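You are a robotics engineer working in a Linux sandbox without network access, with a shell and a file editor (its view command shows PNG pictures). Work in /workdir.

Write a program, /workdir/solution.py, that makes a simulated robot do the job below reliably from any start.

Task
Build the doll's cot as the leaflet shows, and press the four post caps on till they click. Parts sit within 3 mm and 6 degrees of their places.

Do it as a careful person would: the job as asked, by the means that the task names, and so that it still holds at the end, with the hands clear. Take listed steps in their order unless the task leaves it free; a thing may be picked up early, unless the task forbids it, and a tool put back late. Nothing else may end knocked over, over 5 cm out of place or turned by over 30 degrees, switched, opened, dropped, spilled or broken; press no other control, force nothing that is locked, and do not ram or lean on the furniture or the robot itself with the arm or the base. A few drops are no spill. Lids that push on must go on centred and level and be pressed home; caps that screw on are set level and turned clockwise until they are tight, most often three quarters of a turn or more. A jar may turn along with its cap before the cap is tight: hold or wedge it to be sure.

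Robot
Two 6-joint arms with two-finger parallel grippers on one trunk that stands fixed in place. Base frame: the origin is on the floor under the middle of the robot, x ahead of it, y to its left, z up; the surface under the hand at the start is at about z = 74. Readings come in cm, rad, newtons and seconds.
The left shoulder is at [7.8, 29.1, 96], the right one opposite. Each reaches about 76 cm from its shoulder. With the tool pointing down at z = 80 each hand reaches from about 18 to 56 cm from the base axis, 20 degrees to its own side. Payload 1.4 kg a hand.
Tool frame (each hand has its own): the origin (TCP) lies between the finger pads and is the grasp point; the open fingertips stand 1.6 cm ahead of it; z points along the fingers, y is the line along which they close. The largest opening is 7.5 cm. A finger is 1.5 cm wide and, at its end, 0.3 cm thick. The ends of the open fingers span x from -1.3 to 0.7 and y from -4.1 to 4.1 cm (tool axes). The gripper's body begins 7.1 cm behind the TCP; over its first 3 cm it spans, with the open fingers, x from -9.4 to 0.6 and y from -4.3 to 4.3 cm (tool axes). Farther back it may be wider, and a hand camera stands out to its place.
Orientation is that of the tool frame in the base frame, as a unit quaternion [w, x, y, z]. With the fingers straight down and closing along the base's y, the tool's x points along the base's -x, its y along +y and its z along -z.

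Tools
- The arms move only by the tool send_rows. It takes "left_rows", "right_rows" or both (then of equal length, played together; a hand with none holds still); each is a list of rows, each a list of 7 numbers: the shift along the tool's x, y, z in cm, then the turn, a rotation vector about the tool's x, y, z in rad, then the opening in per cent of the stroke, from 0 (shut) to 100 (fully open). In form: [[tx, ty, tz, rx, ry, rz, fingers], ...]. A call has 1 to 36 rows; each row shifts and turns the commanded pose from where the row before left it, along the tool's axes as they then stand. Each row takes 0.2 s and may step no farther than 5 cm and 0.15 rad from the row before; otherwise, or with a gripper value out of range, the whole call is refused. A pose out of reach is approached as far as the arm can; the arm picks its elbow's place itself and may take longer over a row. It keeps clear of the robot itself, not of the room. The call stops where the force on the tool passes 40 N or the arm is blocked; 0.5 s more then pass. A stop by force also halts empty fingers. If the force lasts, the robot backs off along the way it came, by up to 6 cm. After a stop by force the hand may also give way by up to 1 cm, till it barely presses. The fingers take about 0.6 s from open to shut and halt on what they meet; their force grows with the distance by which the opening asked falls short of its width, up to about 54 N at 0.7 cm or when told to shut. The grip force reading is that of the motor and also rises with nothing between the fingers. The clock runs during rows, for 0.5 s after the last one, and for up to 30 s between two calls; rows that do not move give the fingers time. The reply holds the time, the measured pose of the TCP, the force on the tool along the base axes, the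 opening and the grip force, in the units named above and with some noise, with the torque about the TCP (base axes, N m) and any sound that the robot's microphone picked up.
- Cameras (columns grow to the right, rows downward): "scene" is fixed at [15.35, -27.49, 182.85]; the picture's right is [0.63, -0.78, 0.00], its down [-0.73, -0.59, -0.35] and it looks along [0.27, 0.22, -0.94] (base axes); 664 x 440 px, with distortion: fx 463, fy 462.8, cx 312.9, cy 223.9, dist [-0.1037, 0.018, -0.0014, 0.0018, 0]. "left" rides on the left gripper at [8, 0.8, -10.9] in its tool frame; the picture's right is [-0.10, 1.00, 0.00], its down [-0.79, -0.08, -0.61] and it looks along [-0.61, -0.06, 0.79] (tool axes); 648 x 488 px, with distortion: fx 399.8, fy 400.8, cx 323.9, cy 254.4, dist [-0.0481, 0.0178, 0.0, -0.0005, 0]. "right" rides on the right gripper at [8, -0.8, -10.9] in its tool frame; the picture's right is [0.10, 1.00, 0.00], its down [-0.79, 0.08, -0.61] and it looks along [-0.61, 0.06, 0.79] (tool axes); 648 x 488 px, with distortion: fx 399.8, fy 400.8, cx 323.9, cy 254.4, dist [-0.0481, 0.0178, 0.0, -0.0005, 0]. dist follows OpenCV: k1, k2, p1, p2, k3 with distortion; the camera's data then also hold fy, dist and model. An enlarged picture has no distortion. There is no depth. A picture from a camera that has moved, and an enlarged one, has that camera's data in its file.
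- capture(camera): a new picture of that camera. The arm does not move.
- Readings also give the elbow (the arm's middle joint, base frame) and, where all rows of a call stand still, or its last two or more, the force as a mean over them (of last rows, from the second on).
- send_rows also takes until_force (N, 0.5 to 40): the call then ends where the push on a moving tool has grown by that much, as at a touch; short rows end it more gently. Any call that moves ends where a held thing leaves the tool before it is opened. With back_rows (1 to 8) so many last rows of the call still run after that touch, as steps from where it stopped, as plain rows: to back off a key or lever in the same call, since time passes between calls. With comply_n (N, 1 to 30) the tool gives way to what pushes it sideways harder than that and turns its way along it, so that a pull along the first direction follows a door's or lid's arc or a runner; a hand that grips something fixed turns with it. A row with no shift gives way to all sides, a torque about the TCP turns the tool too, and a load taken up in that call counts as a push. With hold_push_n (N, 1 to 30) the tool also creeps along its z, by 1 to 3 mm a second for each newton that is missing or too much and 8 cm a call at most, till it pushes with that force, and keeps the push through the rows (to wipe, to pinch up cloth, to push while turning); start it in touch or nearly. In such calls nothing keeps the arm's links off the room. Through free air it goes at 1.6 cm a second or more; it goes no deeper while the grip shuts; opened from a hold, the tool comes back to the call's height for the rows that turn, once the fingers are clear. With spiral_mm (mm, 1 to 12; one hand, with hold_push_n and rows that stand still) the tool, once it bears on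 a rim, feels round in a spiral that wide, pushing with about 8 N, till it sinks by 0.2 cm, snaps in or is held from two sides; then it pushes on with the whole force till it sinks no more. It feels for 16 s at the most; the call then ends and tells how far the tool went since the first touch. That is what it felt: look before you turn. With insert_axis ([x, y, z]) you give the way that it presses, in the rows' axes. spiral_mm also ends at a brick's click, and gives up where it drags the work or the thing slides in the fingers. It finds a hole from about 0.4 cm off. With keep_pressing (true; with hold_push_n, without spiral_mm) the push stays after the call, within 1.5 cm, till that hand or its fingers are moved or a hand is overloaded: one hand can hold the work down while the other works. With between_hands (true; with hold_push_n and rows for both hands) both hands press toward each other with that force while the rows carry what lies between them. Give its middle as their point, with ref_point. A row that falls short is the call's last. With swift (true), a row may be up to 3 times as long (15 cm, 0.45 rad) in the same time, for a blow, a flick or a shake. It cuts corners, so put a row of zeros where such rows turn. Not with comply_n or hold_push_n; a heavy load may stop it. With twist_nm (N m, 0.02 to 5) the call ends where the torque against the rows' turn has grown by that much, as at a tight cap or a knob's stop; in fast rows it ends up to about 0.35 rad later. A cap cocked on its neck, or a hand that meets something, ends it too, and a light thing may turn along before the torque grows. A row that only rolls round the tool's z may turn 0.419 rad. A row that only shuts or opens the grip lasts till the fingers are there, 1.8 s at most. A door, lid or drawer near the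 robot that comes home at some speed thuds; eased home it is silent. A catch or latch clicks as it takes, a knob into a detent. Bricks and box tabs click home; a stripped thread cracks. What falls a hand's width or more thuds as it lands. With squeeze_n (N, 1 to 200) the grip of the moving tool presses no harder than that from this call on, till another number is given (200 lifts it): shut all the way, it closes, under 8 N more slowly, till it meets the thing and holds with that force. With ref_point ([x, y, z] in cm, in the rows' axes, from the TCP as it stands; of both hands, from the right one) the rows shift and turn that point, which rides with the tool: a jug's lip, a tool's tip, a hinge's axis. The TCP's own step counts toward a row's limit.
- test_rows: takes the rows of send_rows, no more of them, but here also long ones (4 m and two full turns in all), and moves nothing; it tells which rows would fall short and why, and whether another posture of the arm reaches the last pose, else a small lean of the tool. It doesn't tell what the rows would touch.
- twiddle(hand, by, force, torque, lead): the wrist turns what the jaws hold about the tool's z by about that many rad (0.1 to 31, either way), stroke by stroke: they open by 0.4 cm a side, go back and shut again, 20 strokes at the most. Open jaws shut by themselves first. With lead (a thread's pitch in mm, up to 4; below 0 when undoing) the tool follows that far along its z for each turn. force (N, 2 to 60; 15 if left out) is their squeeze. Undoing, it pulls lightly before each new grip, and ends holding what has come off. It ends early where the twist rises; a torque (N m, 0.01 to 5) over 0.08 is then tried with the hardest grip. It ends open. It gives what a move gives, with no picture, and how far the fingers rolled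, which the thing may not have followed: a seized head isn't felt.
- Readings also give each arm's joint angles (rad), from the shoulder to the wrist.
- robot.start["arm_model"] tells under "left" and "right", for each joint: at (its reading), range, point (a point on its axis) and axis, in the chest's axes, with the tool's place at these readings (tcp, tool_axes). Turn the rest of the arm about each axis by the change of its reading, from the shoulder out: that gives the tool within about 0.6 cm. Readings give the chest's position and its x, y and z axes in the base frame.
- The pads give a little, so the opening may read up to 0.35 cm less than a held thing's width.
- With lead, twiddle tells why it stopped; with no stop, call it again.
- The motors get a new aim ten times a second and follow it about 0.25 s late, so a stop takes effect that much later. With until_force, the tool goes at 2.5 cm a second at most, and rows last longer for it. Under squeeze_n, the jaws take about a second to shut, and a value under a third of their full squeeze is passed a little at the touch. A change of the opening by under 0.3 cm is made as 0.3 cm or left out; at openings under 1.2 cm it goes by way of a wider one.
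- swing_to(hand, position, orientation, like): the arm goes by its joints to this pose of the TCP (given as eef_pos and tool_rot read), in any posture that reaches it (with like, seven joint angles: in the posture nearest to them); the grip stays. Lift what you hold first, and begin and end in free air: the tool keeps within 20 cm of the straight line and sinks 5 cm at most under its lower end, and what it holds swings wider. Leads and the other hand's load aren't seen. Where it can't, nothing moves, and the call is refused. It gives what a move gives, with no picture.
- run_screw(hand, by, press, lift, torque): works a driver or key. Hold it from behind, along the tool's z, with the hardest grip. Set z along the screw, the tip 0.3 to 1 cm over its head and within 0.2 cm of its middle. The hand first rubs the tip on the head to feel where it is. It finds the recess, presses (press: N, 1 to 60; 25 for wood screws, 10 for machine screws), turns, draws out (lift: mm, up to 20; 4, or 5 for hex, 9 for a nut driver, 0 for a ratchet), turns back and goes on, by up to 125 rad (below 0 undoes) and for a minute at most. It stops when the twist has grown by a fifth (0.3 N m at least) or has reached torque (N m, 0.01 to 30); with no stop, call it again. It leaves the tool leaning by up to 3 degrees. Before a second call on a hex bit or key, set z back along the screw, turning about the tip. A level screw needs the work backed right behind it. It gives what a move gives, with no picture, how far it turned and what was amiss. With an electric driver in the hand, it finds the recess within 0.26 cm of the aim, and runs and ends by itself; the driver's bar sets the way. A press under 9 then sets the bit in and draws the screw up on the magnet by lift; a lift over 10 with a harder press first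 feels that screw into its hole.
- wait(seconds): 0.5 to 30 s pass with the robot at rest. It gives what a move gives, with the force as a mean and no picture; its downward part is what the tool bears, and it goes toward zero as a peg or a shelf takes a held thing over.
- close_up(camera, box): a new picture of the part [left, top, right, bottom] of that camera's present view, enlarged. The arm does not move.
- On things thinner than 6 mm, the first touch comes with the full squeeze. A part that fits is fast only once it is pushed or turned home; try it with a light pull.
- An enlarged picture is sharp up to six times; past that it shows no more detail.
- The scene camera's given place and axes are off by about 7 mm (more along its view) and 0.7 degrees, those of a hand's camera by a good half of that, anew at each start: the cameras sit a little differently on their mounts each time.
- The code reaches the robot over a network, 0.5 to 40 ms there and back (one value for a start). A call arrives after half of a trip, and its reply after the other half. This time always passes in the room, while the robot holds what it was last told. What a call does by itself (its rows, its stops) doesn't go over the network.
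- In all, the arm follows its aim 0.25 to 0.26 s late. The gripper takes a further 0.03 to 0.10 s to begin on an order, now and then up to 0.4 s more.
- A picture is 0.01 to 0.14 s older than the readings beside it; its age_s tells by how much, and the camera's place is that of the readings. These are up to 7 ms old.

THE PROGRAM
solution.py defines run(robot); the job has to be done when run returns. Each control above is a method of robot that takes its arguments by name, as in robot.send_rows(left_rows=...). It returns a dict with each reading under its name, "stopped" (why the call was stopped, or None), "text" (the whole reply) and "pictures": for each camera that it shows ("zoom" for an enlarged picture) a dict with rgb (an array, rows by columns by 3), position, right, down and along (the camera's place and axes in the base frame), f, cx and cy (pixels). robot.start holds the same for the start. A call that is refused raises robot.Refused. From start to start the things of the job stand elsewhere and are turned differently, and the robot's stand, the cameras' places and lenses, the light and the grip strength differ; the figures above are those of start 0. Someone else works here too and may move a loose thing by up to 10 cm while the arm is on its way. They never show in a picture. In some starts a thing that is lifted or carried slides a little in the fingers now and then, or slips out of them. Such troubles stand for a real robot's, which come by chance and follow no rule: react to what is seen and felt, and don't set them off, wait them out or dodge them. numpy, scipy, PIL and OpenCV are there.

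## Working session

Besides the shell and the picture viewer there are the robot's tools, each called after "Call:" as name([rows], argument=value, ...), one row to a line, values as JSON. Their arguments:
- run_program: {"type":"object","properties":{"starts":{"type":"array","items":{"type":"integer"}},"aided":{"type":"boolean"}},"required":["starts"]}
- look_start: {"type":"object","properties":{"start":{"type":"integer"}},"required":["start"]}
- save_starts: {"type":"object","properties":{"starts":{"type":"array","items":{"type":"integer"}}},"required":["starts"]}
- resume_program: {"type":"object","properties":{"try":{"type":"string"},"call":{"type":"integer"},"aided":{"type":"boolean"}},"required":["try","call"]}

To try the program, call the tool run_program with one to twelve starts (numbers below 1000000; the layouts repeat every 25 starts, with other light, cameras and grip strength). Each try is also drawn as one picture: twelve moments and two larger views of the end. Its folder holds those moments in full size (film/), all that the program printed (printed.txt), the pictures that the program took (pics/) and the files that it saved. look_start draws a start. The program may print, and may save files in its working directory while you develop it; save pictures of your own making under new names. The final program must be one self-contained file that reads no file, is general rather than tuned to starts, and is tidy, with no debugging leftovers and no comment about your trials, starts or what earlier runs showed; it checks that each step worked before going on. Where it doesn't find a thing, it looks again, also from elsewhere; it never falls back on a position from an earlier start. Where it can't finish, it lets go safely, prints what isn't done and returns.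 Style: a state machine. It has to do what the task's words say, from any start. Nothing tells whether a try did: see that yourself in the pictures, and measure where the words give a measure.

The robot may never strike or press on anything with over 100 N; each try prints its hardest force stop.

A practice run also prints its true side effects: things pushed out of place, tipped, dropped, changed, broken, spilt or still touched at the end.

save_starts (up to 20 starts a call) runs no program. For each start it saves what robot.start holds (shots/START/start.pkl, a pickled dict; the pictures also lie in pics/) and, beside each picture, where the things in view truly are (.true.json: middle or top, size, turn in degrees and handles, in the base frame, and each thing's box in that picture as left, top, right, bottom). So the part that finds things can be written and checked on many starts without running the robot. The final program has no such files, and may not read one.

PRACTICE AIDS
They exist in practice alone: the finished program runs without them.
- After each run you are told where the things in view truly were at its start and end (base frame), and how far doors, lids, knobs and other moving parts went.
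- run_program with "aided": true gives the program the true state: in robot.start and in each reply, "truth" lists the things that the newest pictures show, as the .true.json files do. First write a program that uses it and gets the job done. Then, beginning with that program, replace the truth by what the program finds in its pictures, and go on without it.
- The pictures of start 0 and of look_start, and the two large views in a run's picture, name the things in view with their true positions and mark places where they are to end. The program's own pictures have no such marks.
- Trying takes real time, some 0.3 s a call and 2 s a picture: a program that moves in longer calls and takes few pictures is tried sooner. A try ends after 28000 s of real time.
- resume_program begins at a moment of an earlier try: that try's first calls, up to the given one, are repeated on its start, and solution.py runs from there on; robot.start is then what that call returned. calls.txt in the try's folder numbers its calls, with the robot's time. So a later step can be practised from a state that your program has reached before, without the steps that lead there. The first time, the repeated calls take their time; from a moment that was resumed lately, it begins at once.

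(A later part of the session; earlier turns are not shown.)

```bash
cd /workdir && cat src/i_plan.py src/j_planner.py
```

```text
# ---------------------------------------------------------------- grasps and places

LEAST_GAP = 0.12  # between a hand and what it passes on its way straight up or down
HALF_TURNS, ALL_ROUND = (0.0, math.pi), np.arange(16) * math.pi / 8
ACROSS = math.pi / 2


class Slot:
    """A part's place in the frame. On its way down the part enters a guide at each of the heights `entries`."""

    def __init__(self, kinds, x, y, z, *entries):
        self.kinds, self.place, self.entries = kinds, shift(x, y, z), entries
        self.heights = np.linspace(0, entries[0] + 1.5, 2 + int(entries[0] / 2))


BOARDS = (HEADBOARD, FOOTBOARD)
STEPS = [[Slot((SLAT,), x, 0, 3.8, 1.2, 0.75) for x in (-6.8, 0, 6.8)],
         [Slot(BOARDS, s * POST_X, 0, RAIL_TOP, PIN_TOP - RAIL_TOP, POST_TOP - RAIL_TOP) for s in BOTH],
         [Slot((SPINDLE,), x, s * POST_Y, RAIL_TOP - TENON, TENON) for s in BOTH for x in HOLES_X],
         [Slot((RAIL,), 0, s * POST_Y, POST_TOP, PIN_TOP - POST_TOP) for s in BOTH],
         [Slot((CAP,), sx * POST_X, sy * POST_Y, 14.9, PIN_TOP - 14.9) for sx in BOTH for sy in BOTH]]
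SLOTS = [slot for step in STEPS for slot in step]


def built(site, step, but=None, slack=0.0):
    """The cot at a site as it is when a step is done."""
    slots = SLOTS[:SLOTS.index(step[-1]) + 1]
    parts = [Thing(slot.kinds[0], site @ slot.place, slack=slack) for slot in slots if slot is not but]
    return [Thing(FRAME, site, slack=slack)] + parts


class Grasps:
    """The ways to hold a kind of thing: poses[shape, turn] is the tool's pose in the thing's axes.

    A shape is (place, heading, pitch, width, cost); the turns are those that leave the thing as it was.
    """

    def __init__(self, shapes, turns, lift, spare):
        self.poses = np.array([[turn(z=t) @ tool_pose(*shape[:3]) for t in turns] for shape in shapes])
        self.pitches, self.widths, self.costs = np.array([shape[2:] for shape in shapes]).T
        self.heights, self.spare = np.linspace(0, lift, 3), spare


def tip_drop(pitch):
    """How far the fingertips reach below the TCP."""
    return max(z * math.cos(pitch) + max(front * math.sin(pitch), back * math.sin(pitch))
               for z, front, back, _, _ in FINGER_SECTIONS[:2])


def board_grasps(kind):
    profile = kind.body.corners[kind.body.corners[:, 2] > 1]
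    tops = {y: profile[abs(profile[:, 1] - y).argmin(), 2] for y in (0, -1.9, -3.8, -4.8, 1.9)}
    return Grasps([((0, y, top - 0.75), ACROSS, p, 0.6,
                    0.08 * abs(y) + max(y, 0) + 0.5 * abs(p - 0.3) + 5 * max(p - 0.9, 0))
                   for y, top in tops.items() for p in np.arange(0, 1.26, 0.05)], HALF_TURNS, 4.0, 0.9)


def lifted(poses, height):
    """Poses straight above; but a tool that leans backwards, as under the robot's edge, withdraws along its fingers."""
    along = poses[..., :3, 2] / np.minimum(poses[..., 2, 2:3], -0.5)
    return moved(poses, height * np.where(poses[..., 2, :1] > 0.25, along, (0, 0, 1)))


PITCHES, BACKWARDS = np.arange(0, 0.8, 0.15), (-0.75, -0.6, -0.3)
GRASPS = {
    SLAT: Grasps([((0, -y, 0.15 + tip_drop(p)), ACROSS, p, 3.6, cost + p)
                  for y, cost in ((0, 0), (1.5, 0.15), (3, 0.3), (4.4, 1.5)) for p in (*PITCHES, 0.5, 0.55, 0.84)]
                 + [((0, y, 0.15 + tip_drop(p)), ACROSS, p, 3.6, 2 + 0.3 * y - p)
                    for y in (0, 2, 4) for p in BACKWARDS], HALF_TURNS, 4.0, 0.8),
    RAIL: Grasps([((-x, 0, 0.2 + tip_drop(p)), 0, p, 2.2, 0.15 * x + p + 6 * (x > 5))
                  for x in (0, 2.3, 4.6, 9.4, 11.5) for p in PITCHES]
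                 + [((x, 0, 0.2 + tip_drop(p)), 0, p, 2.2, 2 + 0.15 * x - p + 6 * (x > 5))
                    for x in (0, 2.3, 4.6, 7.6, 9.4) for p in BACKWARDS], HALF_TURNS, 4.0, 0.8),
    HEADBOARD: board_grasps(HEADBOARD),
    FOOTBOARD: board_grasps(FOOTBOARD),
    SPINDLE: Grasps([((0, 0, 9.0 - 1.5 * p), 0, p, 1.24, 1.5 * p) for p in np.arange(0, 0.95, 0.15)],
                    ALL_ROUND, 3.5, 0.8),
    CAP: Grasps([((-0.8 * math.sin(p), 0, 0.3 + tip_drop(p)), 0, p, 2.3, 1.5 * abs(p) + (p < 0))
                 for p in (*BACKWARDS, *PITCHES, 0.68)], np.arange(24) * math.pi / 12, 4.0, 0.9),
    FRAME: Grasps([((x, s * 5.9, 2.65 + tip_drop(p)), 0, p, 3.2, 0.3 * x) for s in BOTH
                   for x, p in ((0.4, 0.0), (1.4, 0.1), (3.6, 0.3), (5.2, 0.45), (6.2, 0.55), (6.8, 0.65))],
                  HALF_TURNS, 6.0, 0.9)}
RELEASE = 0.45  # how far each finger backs off to let go
PASSING_COST, RELAY_COST, AWKWARD, HOPELESS = 8.0, 8.0, 11.0, 100.0
FINGERTIPS = np.array([(x, y, 1.6) for x in FINGER_SECTIONS[0, 1:3] for y in (-0.22, 0.22)])


class Dip:
    """How a part goes in between two guides: cocked, with one corner first, set `inset` clear of its guide's end.

    Then that corner is drawn home and the other one swayed down: `sway` has the first corner's depth and shift,
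    and the part's roll and yaw about it. The corner nearer to the arm leads, or for a grasp in the middle the
    `far` one.
    """

    def __init__(self, half, inset, sway, far=False):
        self.half, self.inset, self.roll, self.far = half, inset, sway[0][2], far
        self.sway = np.vstack([np.linspace(a, b, 4, endpoint=False) for a, b in zip(sway, sway[1:])])

    def corners(self, grasp):
        """The two corners, the leading one first."""
        side = 1 if (grasp[1, 0] < 0) != (self.far and abs(grasp[1, 3]) < 0.8) else -1
        return np.array([(0, s * self.half, 0) for s in BOTH]) * side

    def cocked(self, grasp, x, y, roll, yaw=0.0):
        first = self.corners(grasp)[0]
        inward = -np.sign(first[1])
        return shift(*first + (x, inward * y, 0)) @ turn(x=inward * roll) @ turn(z=yaw) @ shift(*-first)


DIPS = dict.fromkeys(BOARDS, Dip(5.75, 0.1, [
    (-0.5, -0.3, 0.05, 0), (-0.6, -0.3, 0.045, 0.03), (-0.65, -0.3, 0.04, 0),
    (-0.7, -0.3, 0.035, -0.03), (-0.8, -0.2, 0.03, 0), (-0.9, -0.1, 0.015, 0)]))
DIPS[SLAT] = Dip(5.2, 0.3, [
    (-0.55, 0.0, 0.12, 0), (-0.65, -0.35, 0.11, 0), (-0.7, -0.35, 0.06, 0),
    (-0.75, -0.25, 0.045, 0.03), (-0.75, -0.2, 0.03, -0.03), (-0.8, -0.1, 0.0, 0)], far=True)
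COCKED = {kind: np.array([[way.cocked(grasp, 0, 0, way.roll) for grasp in turns] for turns in GRASPS[kind].poses])
          for kind, way in DIPS.items()}


class Hooks:
    """Poses of the shut hand with its fingertips just behind an edge of a flat part, with `spots` and `normals`."""

    def __init__(self, kind, count):
        (x, y), poses, spots, normals = kind.half, [], [], []
        shares = np.linspace(-1, 1, count) * (1 - 1.9 / max(x, y))
        edges = [(0, x, y * share) for share in (shares if y > x else [0])]
        edges += [(ACROSS, y, x * share) for share in (shares if x > y else [0])]
        for (facing, out, along), half_turn in itertools.product(edges, HALF_TURNS):
            edge = turn(z=facing + half_turn) @ shift(out, along, kind.height)
            for swerve, lean, roll in itertools.product(np.linspace(-1.2, 1.2, 9), (0.3, 0.55, 0.75, 0.9, 1.0),
                                                        np.arange(-2, 3) * math.pi / 4):
                T = tool_pose((0, 0, 0), swerve, lean) @ turn(z=roll)
                tips, run = apply(T, FINGERTIPS), 0.5 / math.tan(1.38 - lean)
                tip = np.array([0.45 + run * math.cos(swerve), run * math.sin(swerve), -0.5])
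                poses.append(edge @ moved(T, tip - [tips[:, 0].min(), tips[:, 1].mean(), tips[:, 2].min()]))
                spots.append(edge[:3, 3])
                normals.append(edge[:3, 0])
        self.poses, self.spots, self.normals = np.array(poses)[:, None], np.array(spots), np.array(normals)


HOOKS = {SLAT: Hooks(SLAT, 3), RAIL: Hooks(RAIL, 7)}


def pinch_costs(room_left, least, scale):
    """Costs that rise steeply as the room for errors runs out."""
    share = scale / np.maximum(room_left, least)
    return np.where(room_left > least, share + share ** 2, np.inf)


def reach_costs(arm, poses, heights):
    """How awkward each pose and the way straight up from it is for an arm; infinite where it is out of reach."""
    q = arm.solve(np.array([lifted(poses, height) for height in (heights[0], heights[-1])]))
    return pinch_costs(room(q).min(0), LEAST_ROOM, 1.7) + 0.1 * q[0, ..., 5] ** 2 + arm.shyness(q[0])


def gap_costs(hand, poses, heights, openings, things, wanted=True):
    """How tight the room for the hand is at poses[shape, turn] and on the way up; infinite where it would touch."""
    gap, wanted = np.zeros(poses.shape[:2]), np.broadcast_to(wanted, poses.shape[:2])
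    for opening in np.unique(openings):
        some, balls = wanted & (openings == opening)[:, None], hand_balls(hand, opening)
        if some.any():
            stack = [lifted(poses[some], height) for height in heights]
            least = np.minimum(clearance(stack, balls, things, 2.0), clearance(stack, guarded(balls), BODY, 2.0))
            gap[some] = least.reshape(len(heights), -1).min(0) * (height_over_table(poses[some], balls) > 0)
    return pinch_costs(gap, LEAST_GAP, 0.55)


def grasp_costs(arm, kind, place, things, heights=None):
    """The cost of each grasp of a thing at this place: to take it, or with `heights` to put it there."""
    grasps = GRASPS[kind]
    openings = grasps.widths + 2 * (grasps.spare if heights is None else RELEASE)
    poses = raised(place, max(TABLE - place[..., 2, 3].min(), 0)) @ grasps.poses
    heights = grasps.heights if heights is None else heights
    costs = reach_costs(arm, poses, heights)
    for height in (heights[0], heights[-1]):
        some = np.isfinite(costs)
        costs[some] += np.where(motor_clearance(arm.hand, lifted(poses[some], height), things, 1.0) > 0.6, 0, np.inf)
    costs = costs + gap_costs(arm.hand, poses, heights, openings, things, np.isfinite(costs))
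    # Fingers that lean backwards lie low over the table, where they could meet a neighbour as they shut.
    low = np.isfinite(costs) & (grasps.pitches[:, None] < 0)
    return costs + np.where(low, gap_costs(arm.hand, poses, (0,), grasps.widths, things, low) / 4, 0)


@functools.cache
def fitting_costs(hand, kind, slot):
    """How tight each grasp is at a slot when the rest of its step is in place."""
    site, grasps, step = shift(50, 0, TABLE), GRASPS[kind], next(step for step in STEPS if slot in step)
    return gap_costs(hand, site @ slot.place @ grasps.poses, slot.heights, grasps.widths + 2 * RELEASE,
                     built(site, step, slot))


@functools.cache
def passing_costs(kind):
    """The cost of passing a board from each shape of grasp to each other one: the hands have to lean apart."""
    grasps = GRASPS[kind]
    back = np.array([(np.interp(-z, -FINGER_SECTIONS[:, 0], FINGER_SECTIONS[:, 2]), 0, z, 1)
                     for z in np.linspace(1.6, -12, 28)])
    backs = (back @ grasps.poses.swapaxes(-1, -2))[..., 1:3]
    gap = np.array([np.linalg.norm(own[:, None, None] - backs[:, 1], axis=-1).min((0, 2)) for own in backs[:, 0]])
    leans = np.add.outer(grasps.pitches, grasps.pitches)
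    apart = -np.add.outer(grasps.poses[:, 0, 1, 3], grasps.poses[:, 0, 1, 3])
    return np.where((apart > np.maximum(3.7, 17 * (1.62 - leans))) & (gap > 1.8), PASSING_COST, np.inf)


def only(costs, shape, turn):
    """Costs that allow just one grasp."""
    costs = np.full_like(costs, np.inf)
    costs[shape, turn] = 0
    return costs


def differs(A, B, distance, angle):
    change = to_vec(inv(A) @ B)
    return norm(change[:3]) > distance or norm(change[3:]) > angle


def flat_places(xs, ys, height, yaws):
    return np.array([flat(x, y, height, yaw) for x, y, yaw in itertools.product(xs, ys, yaws)])


class Errand:
    """The best way for an arm to take a thing and put it somewhere, from the costs of the grasps at both ends.

    `target` is where the thing ends: in the frame's axes if it goes into a slot, else in the room's.
    There the other arm takes it over if the errand has a `sequel`.
    """

    def __init__(self, arm, thing, taking, putting, target, slot=None):
        grasps = GRASPS[thing.kind]
        costs = grasps.costs + taking.min(1) + putting.min(1)
        shape = costs.argmin()
        self.arm, self.thing, self.slot, self.cost, self.sequel = arm, thing, slot, costs[shape], None
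        self.grasp = grasps.poses[shape, taking[shape].argmin()]
        self.target = target @ grasps.poses[shape, putting[shape].argmin()] @ inv(self.grasp)
        self.width, self.spare = grasps.widths[shape], grasps.spare
        self.lift = self.hoist = grasps.heights[-1]  # of the empty hand, and of the thing


class Drag:
    """A plan to hook a flat part with the fingertips and draw it along the table to `target`."""

    width, spare, lift, slot, sequel = 0.0, 0.0, 4.0, None, None

    def __init__(self, arm, thing, grasp, target, cost):
        self.arm, self.thing, self.grasp, self.target, self.cost = arm, thing, grasp, target, cost


def cheapest(errands):
    return min((errand for errand in errands if errand and np.isfinite(errand.cost)), key=lambda errand: errand.cost,
               default=None)


# ---------------------------------------------------------------- what to do next

LOOSE = (SLAT, RAIL, CAP)
FOOTPRINT = np.array([(x, y, z, 1.6) for x in np.linspace(-POST_X, POST_X, 9) for y in np.linspace(-POST_Y, POST_Y, 5)
                      for z in (1, 6, 14)])
MEETINGS = flat_places(range(24, 45, 5), range(-12, 13, 6), 0, np.arange(24) * math.pi / 12)
MEETING_HEIGHTS, BACK_OFF, LOW_HOIST = (87, 91, 95), 6.0, 2.5


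def matched(costs):
    """The rows and columns of the cheapest one-to-one pairs, and their costs."""
    costs = np.minimum(costs, HOPELESS)
    rows, columns = optimize.linear_sum_assignment(costs)
    return rows, columns, costs[rows, columns]


def step_of(part):
    return next(step for step in STEPS if part.kind in step[0].kinds)


class Planner:
    """Picks the next errand. Parts that cannot be taken when their turn comes are laid handy first,
    and the frame is moved to another `site` if some slot cannot be reached where it stands."""

    def __init__(self, arms, sight):
        self.arms, self.sight, self.frame = arms, sight, sight.frame
        self.filled, self.site, self.weighed, self.ground = {}, None, None, np.zeros((0, 2))
        self.setbacks, self.dice = 0, np.random.default_rng(0)

    def open_slots(self, step):
        return [slot for slot in step if slot not in self.filled]

    def open_steps(self):
        return [step for step in STEPS if self.open_slots(step)]

    def spare(self, step):
        return [thing for thing in self.sight.known(but=self.filled.values()) if thing.kind in step[0].kinds]

    def standing(self, but=None):
        return [thing for thing in self.sight.known(but=[but]) if not isinstance(thing.root.parent, Arm)]

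    def left_over(self, step, but=None):
        """What stands round the cot when a step begins."""
        used = [kind for earlier in STEPS[:STEPS.index(step)] for kind in earlier[0].kinds]
        return [thing for thing in self.standing(but) if thing.root is not self.frame and thing.kind not in used]
< truncated lines 301-398 >
....open_slots(step)]
        costs = self.totals(parts, supplies, fits)
        return np.array([matched(costs[..., k])[2].sum() for k in range(len(sites))]) if parts else 0.0

    # ---- errands

    def in_the_way(self, site):
        return [thing for thing in self.standing()
                if thing.kind in LOOSE and thing.parent is None and clearance(site, FOOTPRINT, [thing])[0] < 1.2]

    def frame_errand(self, site):
        """Carries the frame to a site along a straight line; low over bare table if it can, in case it slips."""
        things = [thing for thing in self.standing() if thing not in self.in_the_way(site)]
        others, there = [thing for thing in things if thing.root is not self.frame], self.cot_at(site)
        errands = []
        for arm in self.arms.values():
            errand = Errand(arm, self.frame, self.takings(arm, self.frame, things),
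                            grasp_costs(arm, FRAME, site, others + there), site)
            way = np.array([between(self.frame.pose, errand.target, share) for share in np.linspace(0, 1, 12)])
            beside, over = (clearance(raised(way, height), FOOTPRINT, others) for height in (0, errand.hoist))
            if beside.min() > min(0.8, beside[0] - 0.1):
                errand.hoist = LOW_HOIST
            else:
                errand.cost += RELAY_COST / 2 if over.min() > 0.8 else np.inf
            tools = raised(way, errand.hoist) @ errand.grasp
            if (np.isfinite(errand.cost) and room(arm.solve(tools)).min() > LEAST_ROOM
                    and gaps(arm.hand, tools, hand_balls(arm.hand, errand.width), others + BODY).min() > 0.8):
                errands.append(errand)
        return cheapest(errands)

    def outlook(self, site, stranded):
        """The costs of the rest of the job with the frame at a site."""
        costs = [cost for step in self.open_steps() for _, _, cost, _ in self.pairings(site, step)]
        for part in stranded:
            soon = [thing for thing in self.standing(part) if thing.root is not self.frame] + self.cot_at(site, 0.5)
            if part in self.in_the_way(site) or not any(self.takeable(part, things) or self.drag(part, things)
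                                                        for things in (soon, self.later(site, step_of(part), part))):
                costs.append(HOPELESS)
        return costs

    def better_site(self):
        """Where the frame has to go for all parts and slots to be in reach, or None if it may as well stay."""
        here, stranded = self.frame.pose, self.stranded()
        costs = self.outlook(here, stranded)
        if max(costs) < 0.8 * AWKWARD:
            return None
        fixed = [thing for thing in self.standing() if thing.kind not in LOOSE and thing.root is not self.frame]
        sites, gap = self.free_places(FRAME, 2.5, FOOTPRINT, fixed)
        turns = wrap(np.arctan2(sites[:, 1, 0], sites[:, 0, 0]) - yaw_of(here), math.pi)
        sites[:, :3, :3] = hinge(2, yaw_of(here) + turns)[:, :3, :3]
        effort = 0.15 * np.linalg.norm(sites[:, :3, 3] - here[:3, 3], axis=1) + 1.5 * abs(turns) + 8 / gap
        effort += sum(RELAY_COST / 2 * (clearance(sites, FOOTPRINT, [thing]) < 1.2)
                      for thing in self.standing() if thing.kind in LOOSE)
        guess = effort + sum(2 * (12 - clearance(sites, FOOTPRINT, [part], 12)) for part in stranded)
        guess += np.min([(reach_costs(arm, sites[:, None, None] @ GRASPS[FRAME].poses, (0,)).min(2)
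                          + self.takings(arm, self.frame, fixed).min(1)).min(1) for arm in self.arms.values()], 0)
        near = np.argsort(guess)[:min(1200, np.isfinite(guess).sum())]
        near = near[np.argsort(guess[near] + sum(self.rough_costs(sites[near], step) for step in self.open_steps()))]
        options = [(sum(costs) - 2, True, here)]
        for k in near[:300]:
            errand = all(differs(site, sites[k], 3.0, 0.3) for *_, site in options) and self.frame_errand(sites[k])
            if errand:
                costs = self.outlook(sites[k], stranded)
                options.append((sum(costs) + effort[k] / 2 + errand.cost, max(costs) >= HOPELESS, sites[k]))
            if len(options) > 30 or sum(not hopeless for _, hopeless, _ in options) > 5:
                break
        best = min(options, key=lambda option: option[0])
        return None if best is options[0] else best[2]

    def relay(self, part, step=None, slot=None, shunned=()):
        """Lays a part down nearby; for a slot, so that a hand can take it from there when its turn comes."""
        kind, grasps, things, arms = part.kind, GRASPS[part.kind], self.standing(but=part), list(self.arms.values())
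        site = self.frame.pose if self.site is None else self.site
        spots, gap = self.free_places(kind, 3.0, skin_balls(kind, np.eye(4)),
                                      [*things, *shunned, Thing(PLOT, site), Thing(PLOT, self.frame.pose)])
        takings = [self.takings(arm, part, things) for arm in arms]
        poses = spots[:, None, None] @ grasps.poses
        reach = np.stack([reach_costs(arm, poses, grasps.heights).min(2) for arm in arms], 1) + grasps.costs
        distances = np.linalg.norm(spots[:, :3, 3] - part.pose[:3, 3], axis=1)
        costs = (reach + np.min(takings, 2)).min((1, 2)) + 0.05 * distances + 6 / gap
        if slot:
            fits = self.fits(kind, site, step, slot, but=part)
            costs += (reach + fits).min((1, 2))
        for k in np.argsort(costs)[:min(40, np.isfinite(costs).sum())]:
            errand = cheapest(Errand(arm, part, taking, grasp_costs(arm, kind, spots[k], things), spots[k])
                              for arm, taking in zip(arms, takings))
            if errand and (not slot or (self.supply(Thing(kind, spots[k]), self.later(site, step, part))[0]
                                        + fits).min() < RELAY_COST):
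                return errand
        return None

    def drag(self, part, things):
        """Draws a flat part to where it can be taken, or at least nearer."""
        if part.kind not in HOOKS:
            return None
        hooks, skin, drags = HOOKS[part.kind], skin_balls(part.kind, np.eye(4)), []
        poses, least = part.pose @ hooks.poses, min(clearance(part.pose, skin, things)[0] - 0.1, 0.8)

        def hook_costs(arm, by, wanted):
            costs = np.where(wanted < HOPELESS, reach_costs(arm, moved(poses, by), (0, Drag.lift)), np.inf)
            return costs + gap_costs(arm.hand, moved(poses, by), (0, Drag.lift), np.zeros(len(poses)), things,
                                     np.isfinite(costs))

        def pulled(arm, costs, by):
            """The cheapest hook for a pull with room for the hand all along the way."""
            costs = (costs + 0.2 * hook_costs(arm, by, hook_costs(arm, by / 2, costs)))[:, 0]
            for k in np.argsort(costs)[:min(30, np.isfinite(costs).sum())]:
                way = [moved(poses[k, 0], share * by) for share in np.linspace(0, 1, 2 + int(2 * norm(by)))]
                if clearance(way, hand_balls(arm.hand, 0), things).min() > 0.4:
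                    return Drag(arm, part, hooks.poses[k, 0], moved(part.pose, by), costs[k])
            return None

        for arm in self.arms.values():
            first, pulls = self.varied(0.5 * hook_costs(arm, (0, 0, 0), 0.0)) + 3 * poses[..., 2, 2], []
            if not np.isfinite(first).any():
                continue
            for swerve, length in itertools.product(np.linspace(-1.6, 1.6, 13), (4, 7, 10, 14, 19, 25)):
                by = -apply(turn(z=azimuth(arm.hand, part.pose[:3, 3]) + swerve), (length, 0, 0))
                way = unit(by) @ part.pose[:3, :3]
                facing, lever = hooks.normals @ way, abs(np.cross(hooks.spots, way)[:, 2])
                costs = first + np.where(facing < -0.6, 3 * facing + 0.4 * lever, np.inf)[:, None]
                if (np.isfinite(costs).any() and self.on_table(part.kind, moved(part.pose, by)[None])[0]
                        and clearance([moved(part.pose, share * by) for share in np.linspace(0, 1, length)],
                                      skin, things).min() > least):
                    taking = min(grasp_costs(other, part.kind, moved(part.pose, by), things).min()
                                 for other in self.arms.values())
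                    far = norm((part.pose[:3, 3] - shoulder(arm.hand))[:2]) > 32
                    taking = min(taking, AWKWARD if far and length * math.cos(swerve) > 3 else np.inf)
                    pulls.append((2 * taking + 0.2 * length + 0.5 * abs(swerve) + costs, by))
            pulls.sort(key=lambda pull: pull[0].min())
            drags += itertools.islice(filter(None, (pulled(arm, *pull) for pull in pulls)), 5)
        return cheapest(drags)

    def making_room(self, part):
        """Lays aside a loose part that keeps the hands from another one and would not be gone in time."""
        for other in self.left_over(step_of(part), part):
            rest = [thing for thing in self.standing(part) if thing is not other]
            if other.kind in LOOSE and other.parent is None and self.takeable(part, rest):
                errand = self.relay(other, shunned=[Thing(near.kind, near.pose, slack=6) for near in (part, other)])
                if errand and self.takeable(part, rest + [Thing(other.kind, errand.target, slack=0.5)]):
                    return errand
        return None

    def handover(self, giver, part, slot):
        """One hand takes a board and passes it, high over the table, to the other, which sets it in."""
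        grasps, things = GRASPS[part.kind], self.standing(but=part)
        taker = next(arm for arm in self.arms.values() if arm is not giver)
        taking = self.takings(giver, part, things)
        putting = self.puttings(taker, part.kind, self.frame.pose, slot, things)
        places = np.vstack([raised(MEETINGS, height) for height in MEETING_HEIGHTS])
        places = places[clearance(places, skin_balls(part.kind, np.eye(4)), things) > 3]

        def meeting_costs(arm, poses):
            return sum(reach_costs(arm, places[:, None] @ (poses @ shift(z=-back)), (0,)) for back in (0, BACK_OFF)) / 2

        ends = (taking.min(1) + grasps.costs)[:, None] + passing_costs(part.kind) + putting.min(1) + grasps.costs
        givings, gettings = np.unravel_index(np.argsort(ends, axis=None)[:200:8], ends.shape)
        costs = ends[givings, gettings] + meeting_costs(giver, grasps.poses[givings, 0])
        costs += meeting_costs(taker, grasps.poses[gettings, 1])
        stops = [shift(), shift(z=-BACK_OFF)]
        for best in np.argsort(costs, axis=None)[:min(300, np.isfinite(costs).sum())]:
            k, pair = np.unravel_index(best, costs.shape)
            given, got = givings[pair], gettings[pair]
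            if all(gaps(arm.hand, places[k] @ T @ stops, hand_balls(arm.hand, 4), things + BODY).min() > 2.5
                   for arm, T in ((giver, grasps.poses[given, 0]), (taker, grasps.poses[got, 1]))):
                errand = Errand(giver, part, taking, only(taking, given, 0), places[k])
                errand.sequel = Errand(taker, part, only(putting, got, 1), putting, slot.place, slot)
                errand.cost = costs[k, pair]
                return errand
        return None

    def insertion(self, part, slot):
        things = self.standing(but=part)
        strays = [thing for thing in things if thing is not self.frame and thing not in self.filled.values()]
        if clearance([raised(self.frame.pose @ slot.place, height) for height in slot.heights],
                     skin_balls(part.kind, np.eye(4)), strays).min() < 0:
            return None
        errand = cheapest(Errand(arm, part, self.takings(arm, part, things),
                                 self.puttings(arm, part.kind, self.frame.pose, slot, things), slot.place, slot)
                          for arm in self.arms.values())
        if part.kind in BOARDS and (errand is None or errand.cost > PASSING_COST):
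            return cheapest([errand] + [self.handover(arm, part, slot) for arm in self.arms.values()])
        return errand

    def preparation(self):
        """The next errand that has to come before the building, if there is one."""
        self.note_ground()
        for part in self.stranded():
            errand = self.drag(part, self.standing(part)) or self.making_room(part)
            if errand:
                return errand
        if self.weighed is None or differs(self.weighed, self.frame.pose, 1.5, 0.15):
            self.site, self.weighed = self.better_site(), self.frame.pose
        site = self.frame.pose if self.site is None else self.site
        blocking = [] if self.site is None else self.in_the_way(site)
        for step in self.open_steps():
            if step[0].kinds[0] in LOOSE:
                for slot, part, cost, direct in self.pairings(site, step):
                    if part in blocking or not direct and cost < HOPELESS:
                        errand = self.relay(part, step, slot) or part in blocking and self.relay(part)
                        if errand:
                            return errand
        return None if self.site is None else self.frame_errand(site)

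    def moving_on(self, slot, part):
        """A spindle gets to the other hand by way of a hole that can be filled again."""
        return cheapest(self.insertion(placed, slot) for hole, placed in self.filled.items()
                        if placed.kind is SPINDLE and self.insertion(part, hole))

    def next_insertion(self, held):
        """Far slots are filled first, as parts in the near ones could bar the way."""
        step = self.open_steps()[0]
        pairs = [(slot, part) for slot, part, *_ in self.pairings(self.frame.pose, step)]
        pairs.sort(key=lambda pair: -apply(self.frame.pose, pair[0].place[:3, 3])[0])
        for slot, part in pairs + list(itertools.product(self.open_slots(step), self.spare(step))):
            if held in (None, part):
                errand = self.insertion(part, slot) or part.kind is SPINDLE and not held and self.moving_on(slot, part)
                if errand:
                    return errand
        return None

    def reconsider(self):
        """The frame's site is to be weighed anew, and now and then the parts that are due are to be looked for anew."""
        self.weighed = None
        for part in self.spare(self.open_steps()[0]):
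            if part.parent is None and self.setbacks % 3 == 2:
                part.place = None

    def next_errand(self, held):
        if held is self.frame:
            return None
        if held:
            fitting = held in self.spare(self.open_steps()[0]) and not (held.kind in LOOSE and self.setbacks % 3 == 2)
            return fitting and self.next_insertion(held) or held.kind in LOOSE and self.relay(held) or None
        return self.preparation() or self.next_insertion(None)
```

```bash
cd /workdir && sed -n 40,150p src/j_planner.py; cat /tmp/dry.txt /tmp/pa.txt /tmp/pb.txt | tail -40; cat tools/pt.sh; cat tools/dry.py
```

```text
    def standing(self, but=None):
        return [thing for thing in self.sight.known(but=[but]) if not isinstance(thing.root.parent, Arm)]

    def left_over(self, step, but=None):
        """What stands round the cot when a step begins."""
        used = [kind for earlier in STEPS[:STEPS.index(step)] for kind in earlier[0].kinds]
        return [thing for thing in self.standing(but) if thing.root is not self.frame and thing.kind not in used]

    def later(self, site, step, part):
        """What may stand round a part when its turn comes."""
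        return self.left_over(step, part) + built(site, step, slack=0.5)

    def note_ground(self):
        """There is table wherever a thing has stood, and in between."""
        feet = [apply(thing.pose, thing.kind.body.corners[thing.kind.body.corners[:, 2] < 1])
                for thing in self.standing() if thing.parent is None]
        self.ground = np.vstack([self.ground, np.vstack(feet)[:, :2]])
        self.ground = self.ground[ConvexHull(self.ground).vertices]

    def on_table(self, kind, places):
        edges = ConvexHull(self.ground).equations
        corners = np.array([(sx * kind.half[0], sy * kind.half[1], 0, 1) for sx in BOTH for sy in BOTH])
        corners = corners @ places.transpose(0, 2, 1)
        return (corners[..., :2] @ edges[:, :2].T + edges[:, 2]).max((1, 2)) < (1.6 if kind in HOOKS else 0.5)

    def free_places(self, kind, pitch, balls, things):
        """Places on the table with room for a thing, and how much room there is."""
        yaws = np.arange(0, max(kind.symmetry - 0.1, 0.1), math.pi / 12)
        places = flat_places(np.arange(22, 62, pitch), np.arange(-56, 30, pitch), TABLE, yaws)
        places = places[self.on_table(kind, places)]
        gap = clearance(places, balls, things, 6.0)
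        return places[gap > 1.5], gap[gap > 1.5]

    # ---- costs

    def varied(self, costs):
        """After a setback, other ways than the best ones get a chance."""
        return costs + self.dice.uniform(0, min(self.setbacks, 3), costs.shape)

    def takings(self, arm, part, things):
        if isinstance(part.parent, Arm):
            apart = np.linalg.norm((GRASPS[part.kind].poses - inv(part.place)) * [10, 10, 10, 1], axis=(2, 3))
            return np.where((apart == apart.min()) & (part.parent is arm), 0.0, np.inf)
        return self.varied(grasp_costs(arm, part.kind, part.pose, things))

    def puttings(self, arm, kind, site, slot, things):
        costs = grasp_costs(arm, kind, site @ slot.place, things, slot.heights)
        if kind in DIPS:
            cocked, heights = site @ slot.place @ COCKED[kind], (slot.entries[1] - 0.6, slot.heights[-1])
            costs = np.maximum(costs, grasp_costs(arm, kind, cocked, things, heights))
        return np.where(GRASPS[kind].pitches[:, None] < 0, np.inf, self.varied(costs))

    def cot_at(self, site, slack=0.0):
        """The frame and what is in it now, as they would stand at a site."""
        return [Thing(thing.kind, site @ inv(self.frame.pose) @ thing.pose, slack=slack)
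                for thing in self.sight.group(self.frame)]

    def takeable(self, part, things):
        return any(grasp_costs(arm, part.kind, part.pose, things).min() < AWKWARD for arm in self.arms.values())

    def stranded(self):
        return [part for part in self.standing()
                if part.kind in LOOSE and part.parent is None and not self.takeable(part, self.standing(part))]

    def supply(self, part, things):
        """The cost of getting a part into each hand in each shape of grasp: at once, and by any means."""
        grasps = GRASPS[part.kind]
        direct = np.array([self.takings(arm, part, things).min(1) for arm in self.arms.values()]) + grasps.costs
        if part.kind in BOARDS:
            return direct, np.minimum(direct, (direct[::-1, :, None] + passing_costs(part.kind)).min(1) + grasps.costs)
        return direct, np.minimum(direct, RELAY_COST + grasps.costs)

    def fits(self, kind, site, step, slot, but=None):
        """The cost of setting a part in, for each hand and each shape of grasp."""
        things = self.left_over(step, but) + built(site, step, slot)
        return np.array([self.puttings(arm, kind, site, slot, things).min(1) for arm in self.arms.values()])

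    @staticmethod
    def totals(parts, supplies, fits):
        """The least cost of each part at each slot."""
        return np.array([[(supply + fit[part.kind]).min((1, 2)) for part, supply in zip(parts, supplies)]
                         for fit in fits])

    def pairings(self, site, step):
        """A part for each open slot: (slot, part, cost, whether it can go there at once), with the frame at a site."""
        slots, parts = self.open_slots(step), self.spare(step)
        supplies = [self.supply(part, self.later(site, step, part)) for part in parts]
        fits = [{kind: self.fits(kind, site, step, slot) for kind in slot.kinds} for slot in slots]
        costs = self.totals(parts, supplies, fits).reshape(len(slots), -1, 2)
        return [(slots[i], parts[j], cost, costs[i, j, 0] <= cost) for i, j, cost in zip(*matched(costs[..., 1]))]

    def rough_costs(self, sites, step):
        """About what a step costs with the frame at each of many sites."""
        def fit(arm, kind, slot):
            tight = fitting_costs(arm.hand, kind, slot)
            costs, free = np.full((len(sites), *tight.shape), np.inf), np.isfinite(tight)
            poses = sites[:, None] @ (slot.place @ GRASPS[kind].poses[free])
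            costs[:, free] = reach_costs(arm, poses, slot.heights) + tight[free]
            return costs.min(2)

        parts = self.spare(step)
        supplies = [self.supply(part, [thing for thing in self.left_over(step, part) if thing.kind not in LOOSE])[1]
                    for part in parts]
        fits = [{kind: np.stack([fit(arm, kind, slot) for arm in self.arms.values()], 1) for kind in slot.kinds}
                for slot in self.open_slots(step)]
        costs = self.totals(parts, supplies, fits)
        return np.array([matched(costs[..., k])[2].sum() for k in range(len(sites))]) if parts else 0.0

    # ---- errands

0: drag:slat set_: cap set_:rame t t t hand:oard d d e e e <held spindle enter 30> <placed spindle 15> e e e e e <frame carry 55> l l <frame carry 86> <frame enter 82> p p p p {The cot is built.} [3968, 585] 67s
2: set_: cap set_:rame t t t d d <frame carry 92> <frame enter 85> e e e e e e e e <frame carry 84> <frame carry 74> <frame enter 72> l l p p p <frame carry 94> <frame enter 94> p {The cot is built.} [3909, 599] 55s
4: set_:slat t t t d d e e e e e e e e <frame carry 78> <frame enter 96> l l p p p p {The cot is built.} [3486, 547] 46s
6: set_:rame t t t d d e e e e e e e <frame enter 90> e <frame carry 75> l l p p p {Setback: there is no way to go on.} <frame approach 90> p {The cot is built.} [3464, 551] 120s
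8: set_: cap t t t d hand:oard d e e e e e e e e <frame carry 70> <frame enter 95> l l p p p p {The cot is built.} [3753, 572] 32s
10: drag:slat set_: cap set_:rame drag:slat t t t <frame dip 99> d d e e e e e e e e <frame carry 62> <frame carry 99> <frame enter 97> l l p p p p {The cot is built.} [3798, 593] 34s
12: set_: cap set_:rame t t t d d <frame carry 98> <frame enter 92> e e e e e e e e <frame carry 65> <frame carry 98> <frame enter 96> l l p p p p {The cot is built.} [3577, 563] 28s
14: set_:rame t t t <frame dip 72> <frame dip 80> d d e e e e e e e e <frame carry 71> <frame enter 95> l l p p p <frame enter 99> p {The cot is built.} [3577, 545] 26s
16: set_: cap set_:rame t t t d <frame dip 99> d e e e e <frame enter 93> e e e e <frame carry 77> l l p p p p {The cot is built.} [3621, 584] 37s
18: drag:slat set_:slat set_:rail set_: cap set_:rame t t t d <gap seat 0.1> d e e e e e e e e <frame carry 60> <frame carry 98> <frame enter 96> l l <frame carry 77> <frame enter 75> p p p p {The cot is built.} [4304, 635] 54s
1: drag:slat set_:rame t t t d <frame dip 90> d e e e <frame enter 97> <held spindle enter 26> <placed spindle 5> e e e e e <frame carry 81> l l p <frame carry 93> <frame enter 96> p p p {The cot is built.} [3547, 556] 37s
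3: set_: cap set_:rame t t t d hand:oard d e e e e e e e e <frame carry 98> <frame carry 97> <frame enter 96> l l <frame carry 77> <frame enter 76> p p p p {The cot is built.} [3822, 602] 61s
5: drag:slat t t t d d e e e e <frame carry 88> <frame enter 82> e e e e <frame carry 74> l l p p p p {The cot is built.} [3445, 528] 22s
7: set_:rame t t t d <placed footboard 17> d e e e e e e e e l l p <frame carry 77> <frame enter 76> p p p {The cot is built.} [3704, 549] 49s
9: set_:rame t t t d d e e e e e e e e <frame carry 62> <frame carry 99> <frame enter 99> l l <frame carry 77> <frame enter 75> p p p p {The cot is built.} [3470, 545] 34s
11: set_:rame t t t d d e e e e e e <held spindle carry 28> <held spindle enter 22> e e l l <frame carry 77> <frame enter 75> p p p p {The cot is built.} [3565, 552] 31s
13: drag:slat set_:slat set_:rame t t t d d e e e e e e e e <frame carry 83> l l p p p p {The cot is built.} [3852, 570] 31s
15: set_: cap set_:rame t t t d d e e e e e e e e <frame carry 83> l l p <frame carry 77> <frame enter 76> p p p {The cot is built.} [3490, 555] 30s
17: t t t d d e e e e e e e e l l <frame carry 77> <frame enter 76> p p p p {The cot is built.} [3319, 519] 13s
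19: t t t d d e e e e e e e e <frame carry 80> l l <frame carry 99> <frame enter 96> p p p p {The cot is built.} [3340, 525] 25s
21: drag:rail set_:rame t t drag:rail t d d <frame carry 48> <placed spindle 0> e <frame enter 95> e e e <held spindle enter 27> <placed spindle 5> e e e e <frame carry 62> <frame carry 98> <frame enter 95> l l <frame carry 77> <frame enter 76> p <frame carry 77> <frame enter 76> p p p {The cot is built.} [3683, 568] 50s
23: set_: cap set_:rame t t t hand:oard d d <frame carry 53> <frame enter 52> e e e e e e <held spindle enter 31> <placed spindle 14> e <held spindle carry 26> <frame enter 99> <held spindle enter 19> e <frame carry 78> <frame carry 70> <frame enter 76> l l <frame carry 77> <frame enter 76> p p p p {The cot is built.} [3844, 586] 88s
cd /workdir
A=($@); [ $# = 0 ] && A=($(seq 0 23))
E=(); O=(); for i in ${!A[@]}; do [ $((i%2)) = 0 ] && E+=(${A[$i]}) || O+=(${A[$i]}); done
(OMP_NUM_THREADS=1 python3 tools/${T:-plantest}.py ${E[@]} > /tmp/pa.txt 2>&1 & OMP_NUM_THREADS=1 python3 tools/${T:-plantest}.py ${O[@]} > /tmp/pb.txt 2>&1; wait); cat /tmp/pa.txt /tmp/pb.txt | sort -s -n
"""dry run: perfect arms, things where believed; checks routes, reach, visibility"""
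import sys,time,traceback; sys.path.insert(0,'/workdir/tools')
from dbg import *
ns=load(); globals().update(ns)
L=pickle.load(open('/workdir/layouts.pk','rb'))
START=pickle.load(open('/workdir/shots/0/start.pkl','rb'))
ns['dbg']=lambda *a:None; ns['truth_error']=lambda *a:None
OUT=[]; ns['print']=lambda *a: OUT.append('{'+' '.join(map(str,a))+'}')
ns['FRICTION'][:]=0; ns['STIFFNESS'][:]=1e9
PIC=Picture(START['pictures']['right'])
Arm.q=property(lambda s:s._q if hasattr(s,'_q') else inverse(s.hand,rest_pose(s.hand)))
Arm.opening=property(lambda s:getattr(s,'_o',7.5))
Arm.find_aim=lambda s:None
ROWS=[0,0]
def send(self,aims,still=0):
    aims=np.reshape(aims,(-1,6)); job=JOB[0]; ROWS[0]+=len(aims)+still; ROWS[1]+=1
    if len(aims):
        if room(aims).min()<0.0: OUT.append(f'<reach {STATE[0]} {room(aims).min():.1f}>')
        if STATE[0] not in('survey',):
          e=job.errand; P=self.pose_at(aims)
          g=clearance(P,hand_balls(self.hand,self.opening),[t for t in job.sight.known(but=job.mover.load(self)) if not(e and t is e.thing and STATE[0] in('drag','grip','hand_over'))]).min()
          if g<0.1: OUT.append(f'<gap {STATE[0]} {g:.1f}>')
        self._q=self.aim=aims[-1]
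    w=job.errand.width if job.errand else 0
    self._o=max(self.grip*.075,w if self.grip==0 else 0)
Arm.send=send
def press(self,f,p,rows=3): JOB[0].link.heard+='snap'; self.send([self.solve(raised(self.pose,-0.35 if STATE[0]!='seat' else 0))])
Arm.press=press
Sight.look=lambda s,arm: View(s.calibration,arm.hand,arm.q,arm.opening,PIC)
class F: hits=colour=count=100; share=1; x=np.zeros(6); good=lambda *a:True
def count(view,group,rest):
    sc=view.scene(group+rest); n=0
    for i in range(len(group)):
        o=Outline(PIC,sc,i,most=300); n+=(~o.faint).sum()
    return n
def sf(s,view,wide=False):
    n=count(view,[s.frame]+[t for t in s.kit if t.kind is RAIL and t.parent is s.frame],s.known(but=[s.frame]))
    if wide and n<100: OUT.append(f'<frame {STATE[0]} {n}>')
    return F if n>=50 else None
def sl(s,view,root,wide=True):
    g=s.group(root); n=count(view,g,s.known(but=g))
    if n<40: OUT.append(f'<loose {root.kind.name} {STATE[0]} {n}>')
    return F if n>=30 else None
def sh(s,view,part):
    n=count(view,[part],s.known(but=[part]))
    if n<35: OUT.append(f'<held {part.kind.name} {STATE[0]} {n}>')
    return F if n>=25 else None
def fp(s,view,part,askew=False):
    n=count(view,[part],s.known(but=[part]))
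    if n<25: OUT.append(f'<placed {part.kind.name} {n}>')
    f=F(); f.count=n; f.good=lambda *a:n>=25
    return f
Sight.sight_frame,Sight.sight_loose,Sight.sight_held,Sight.fit_placed=sf,sl,sh,fp
Sight.take_stock=lambda s,v:True
Calibration.learn_touch=lambda *a:None
JOB=[None]; STATE=['']
class R: start=dict(START,t=0); Refused=KeyError
for s in map(int,sys.argv[1:]):
    t0=time.time(); JOB[0]=job=Job(R); OUT.clear(); ROWS[:]=0,0
    for t,p in zip(job.sight.kit,L[s]): t.place=p
    job.calibration.put_frame(job.frame.place,np.ones(3)*.1)
    job.views=[job.sight.look(a) for a in job.arms.values()]
    state=job.calibrate
    try:
      while state:
        STATE[0]=state.__name__
        if STATE[0] in('drag','set_down','hand_over'): OUT.append(STATE[0][:4]+':'+job.errand.thing.kind.name[-4:])
        if STATE[0]=="go_on": OUT.append(job.errand.thing.kind.name[-1])
        state=job.step(state)
    except Exception: OUT.append(traceback.format_exc()[-600:])
    o=[x for i,x in enumerate(OUT) if i==0 or x!=OUT[i-1] or len(x)==1]
    print(f"{s}:",' '.join(o),ROWS,f"{time.time()-t0:.0f}s",flush=True)
```

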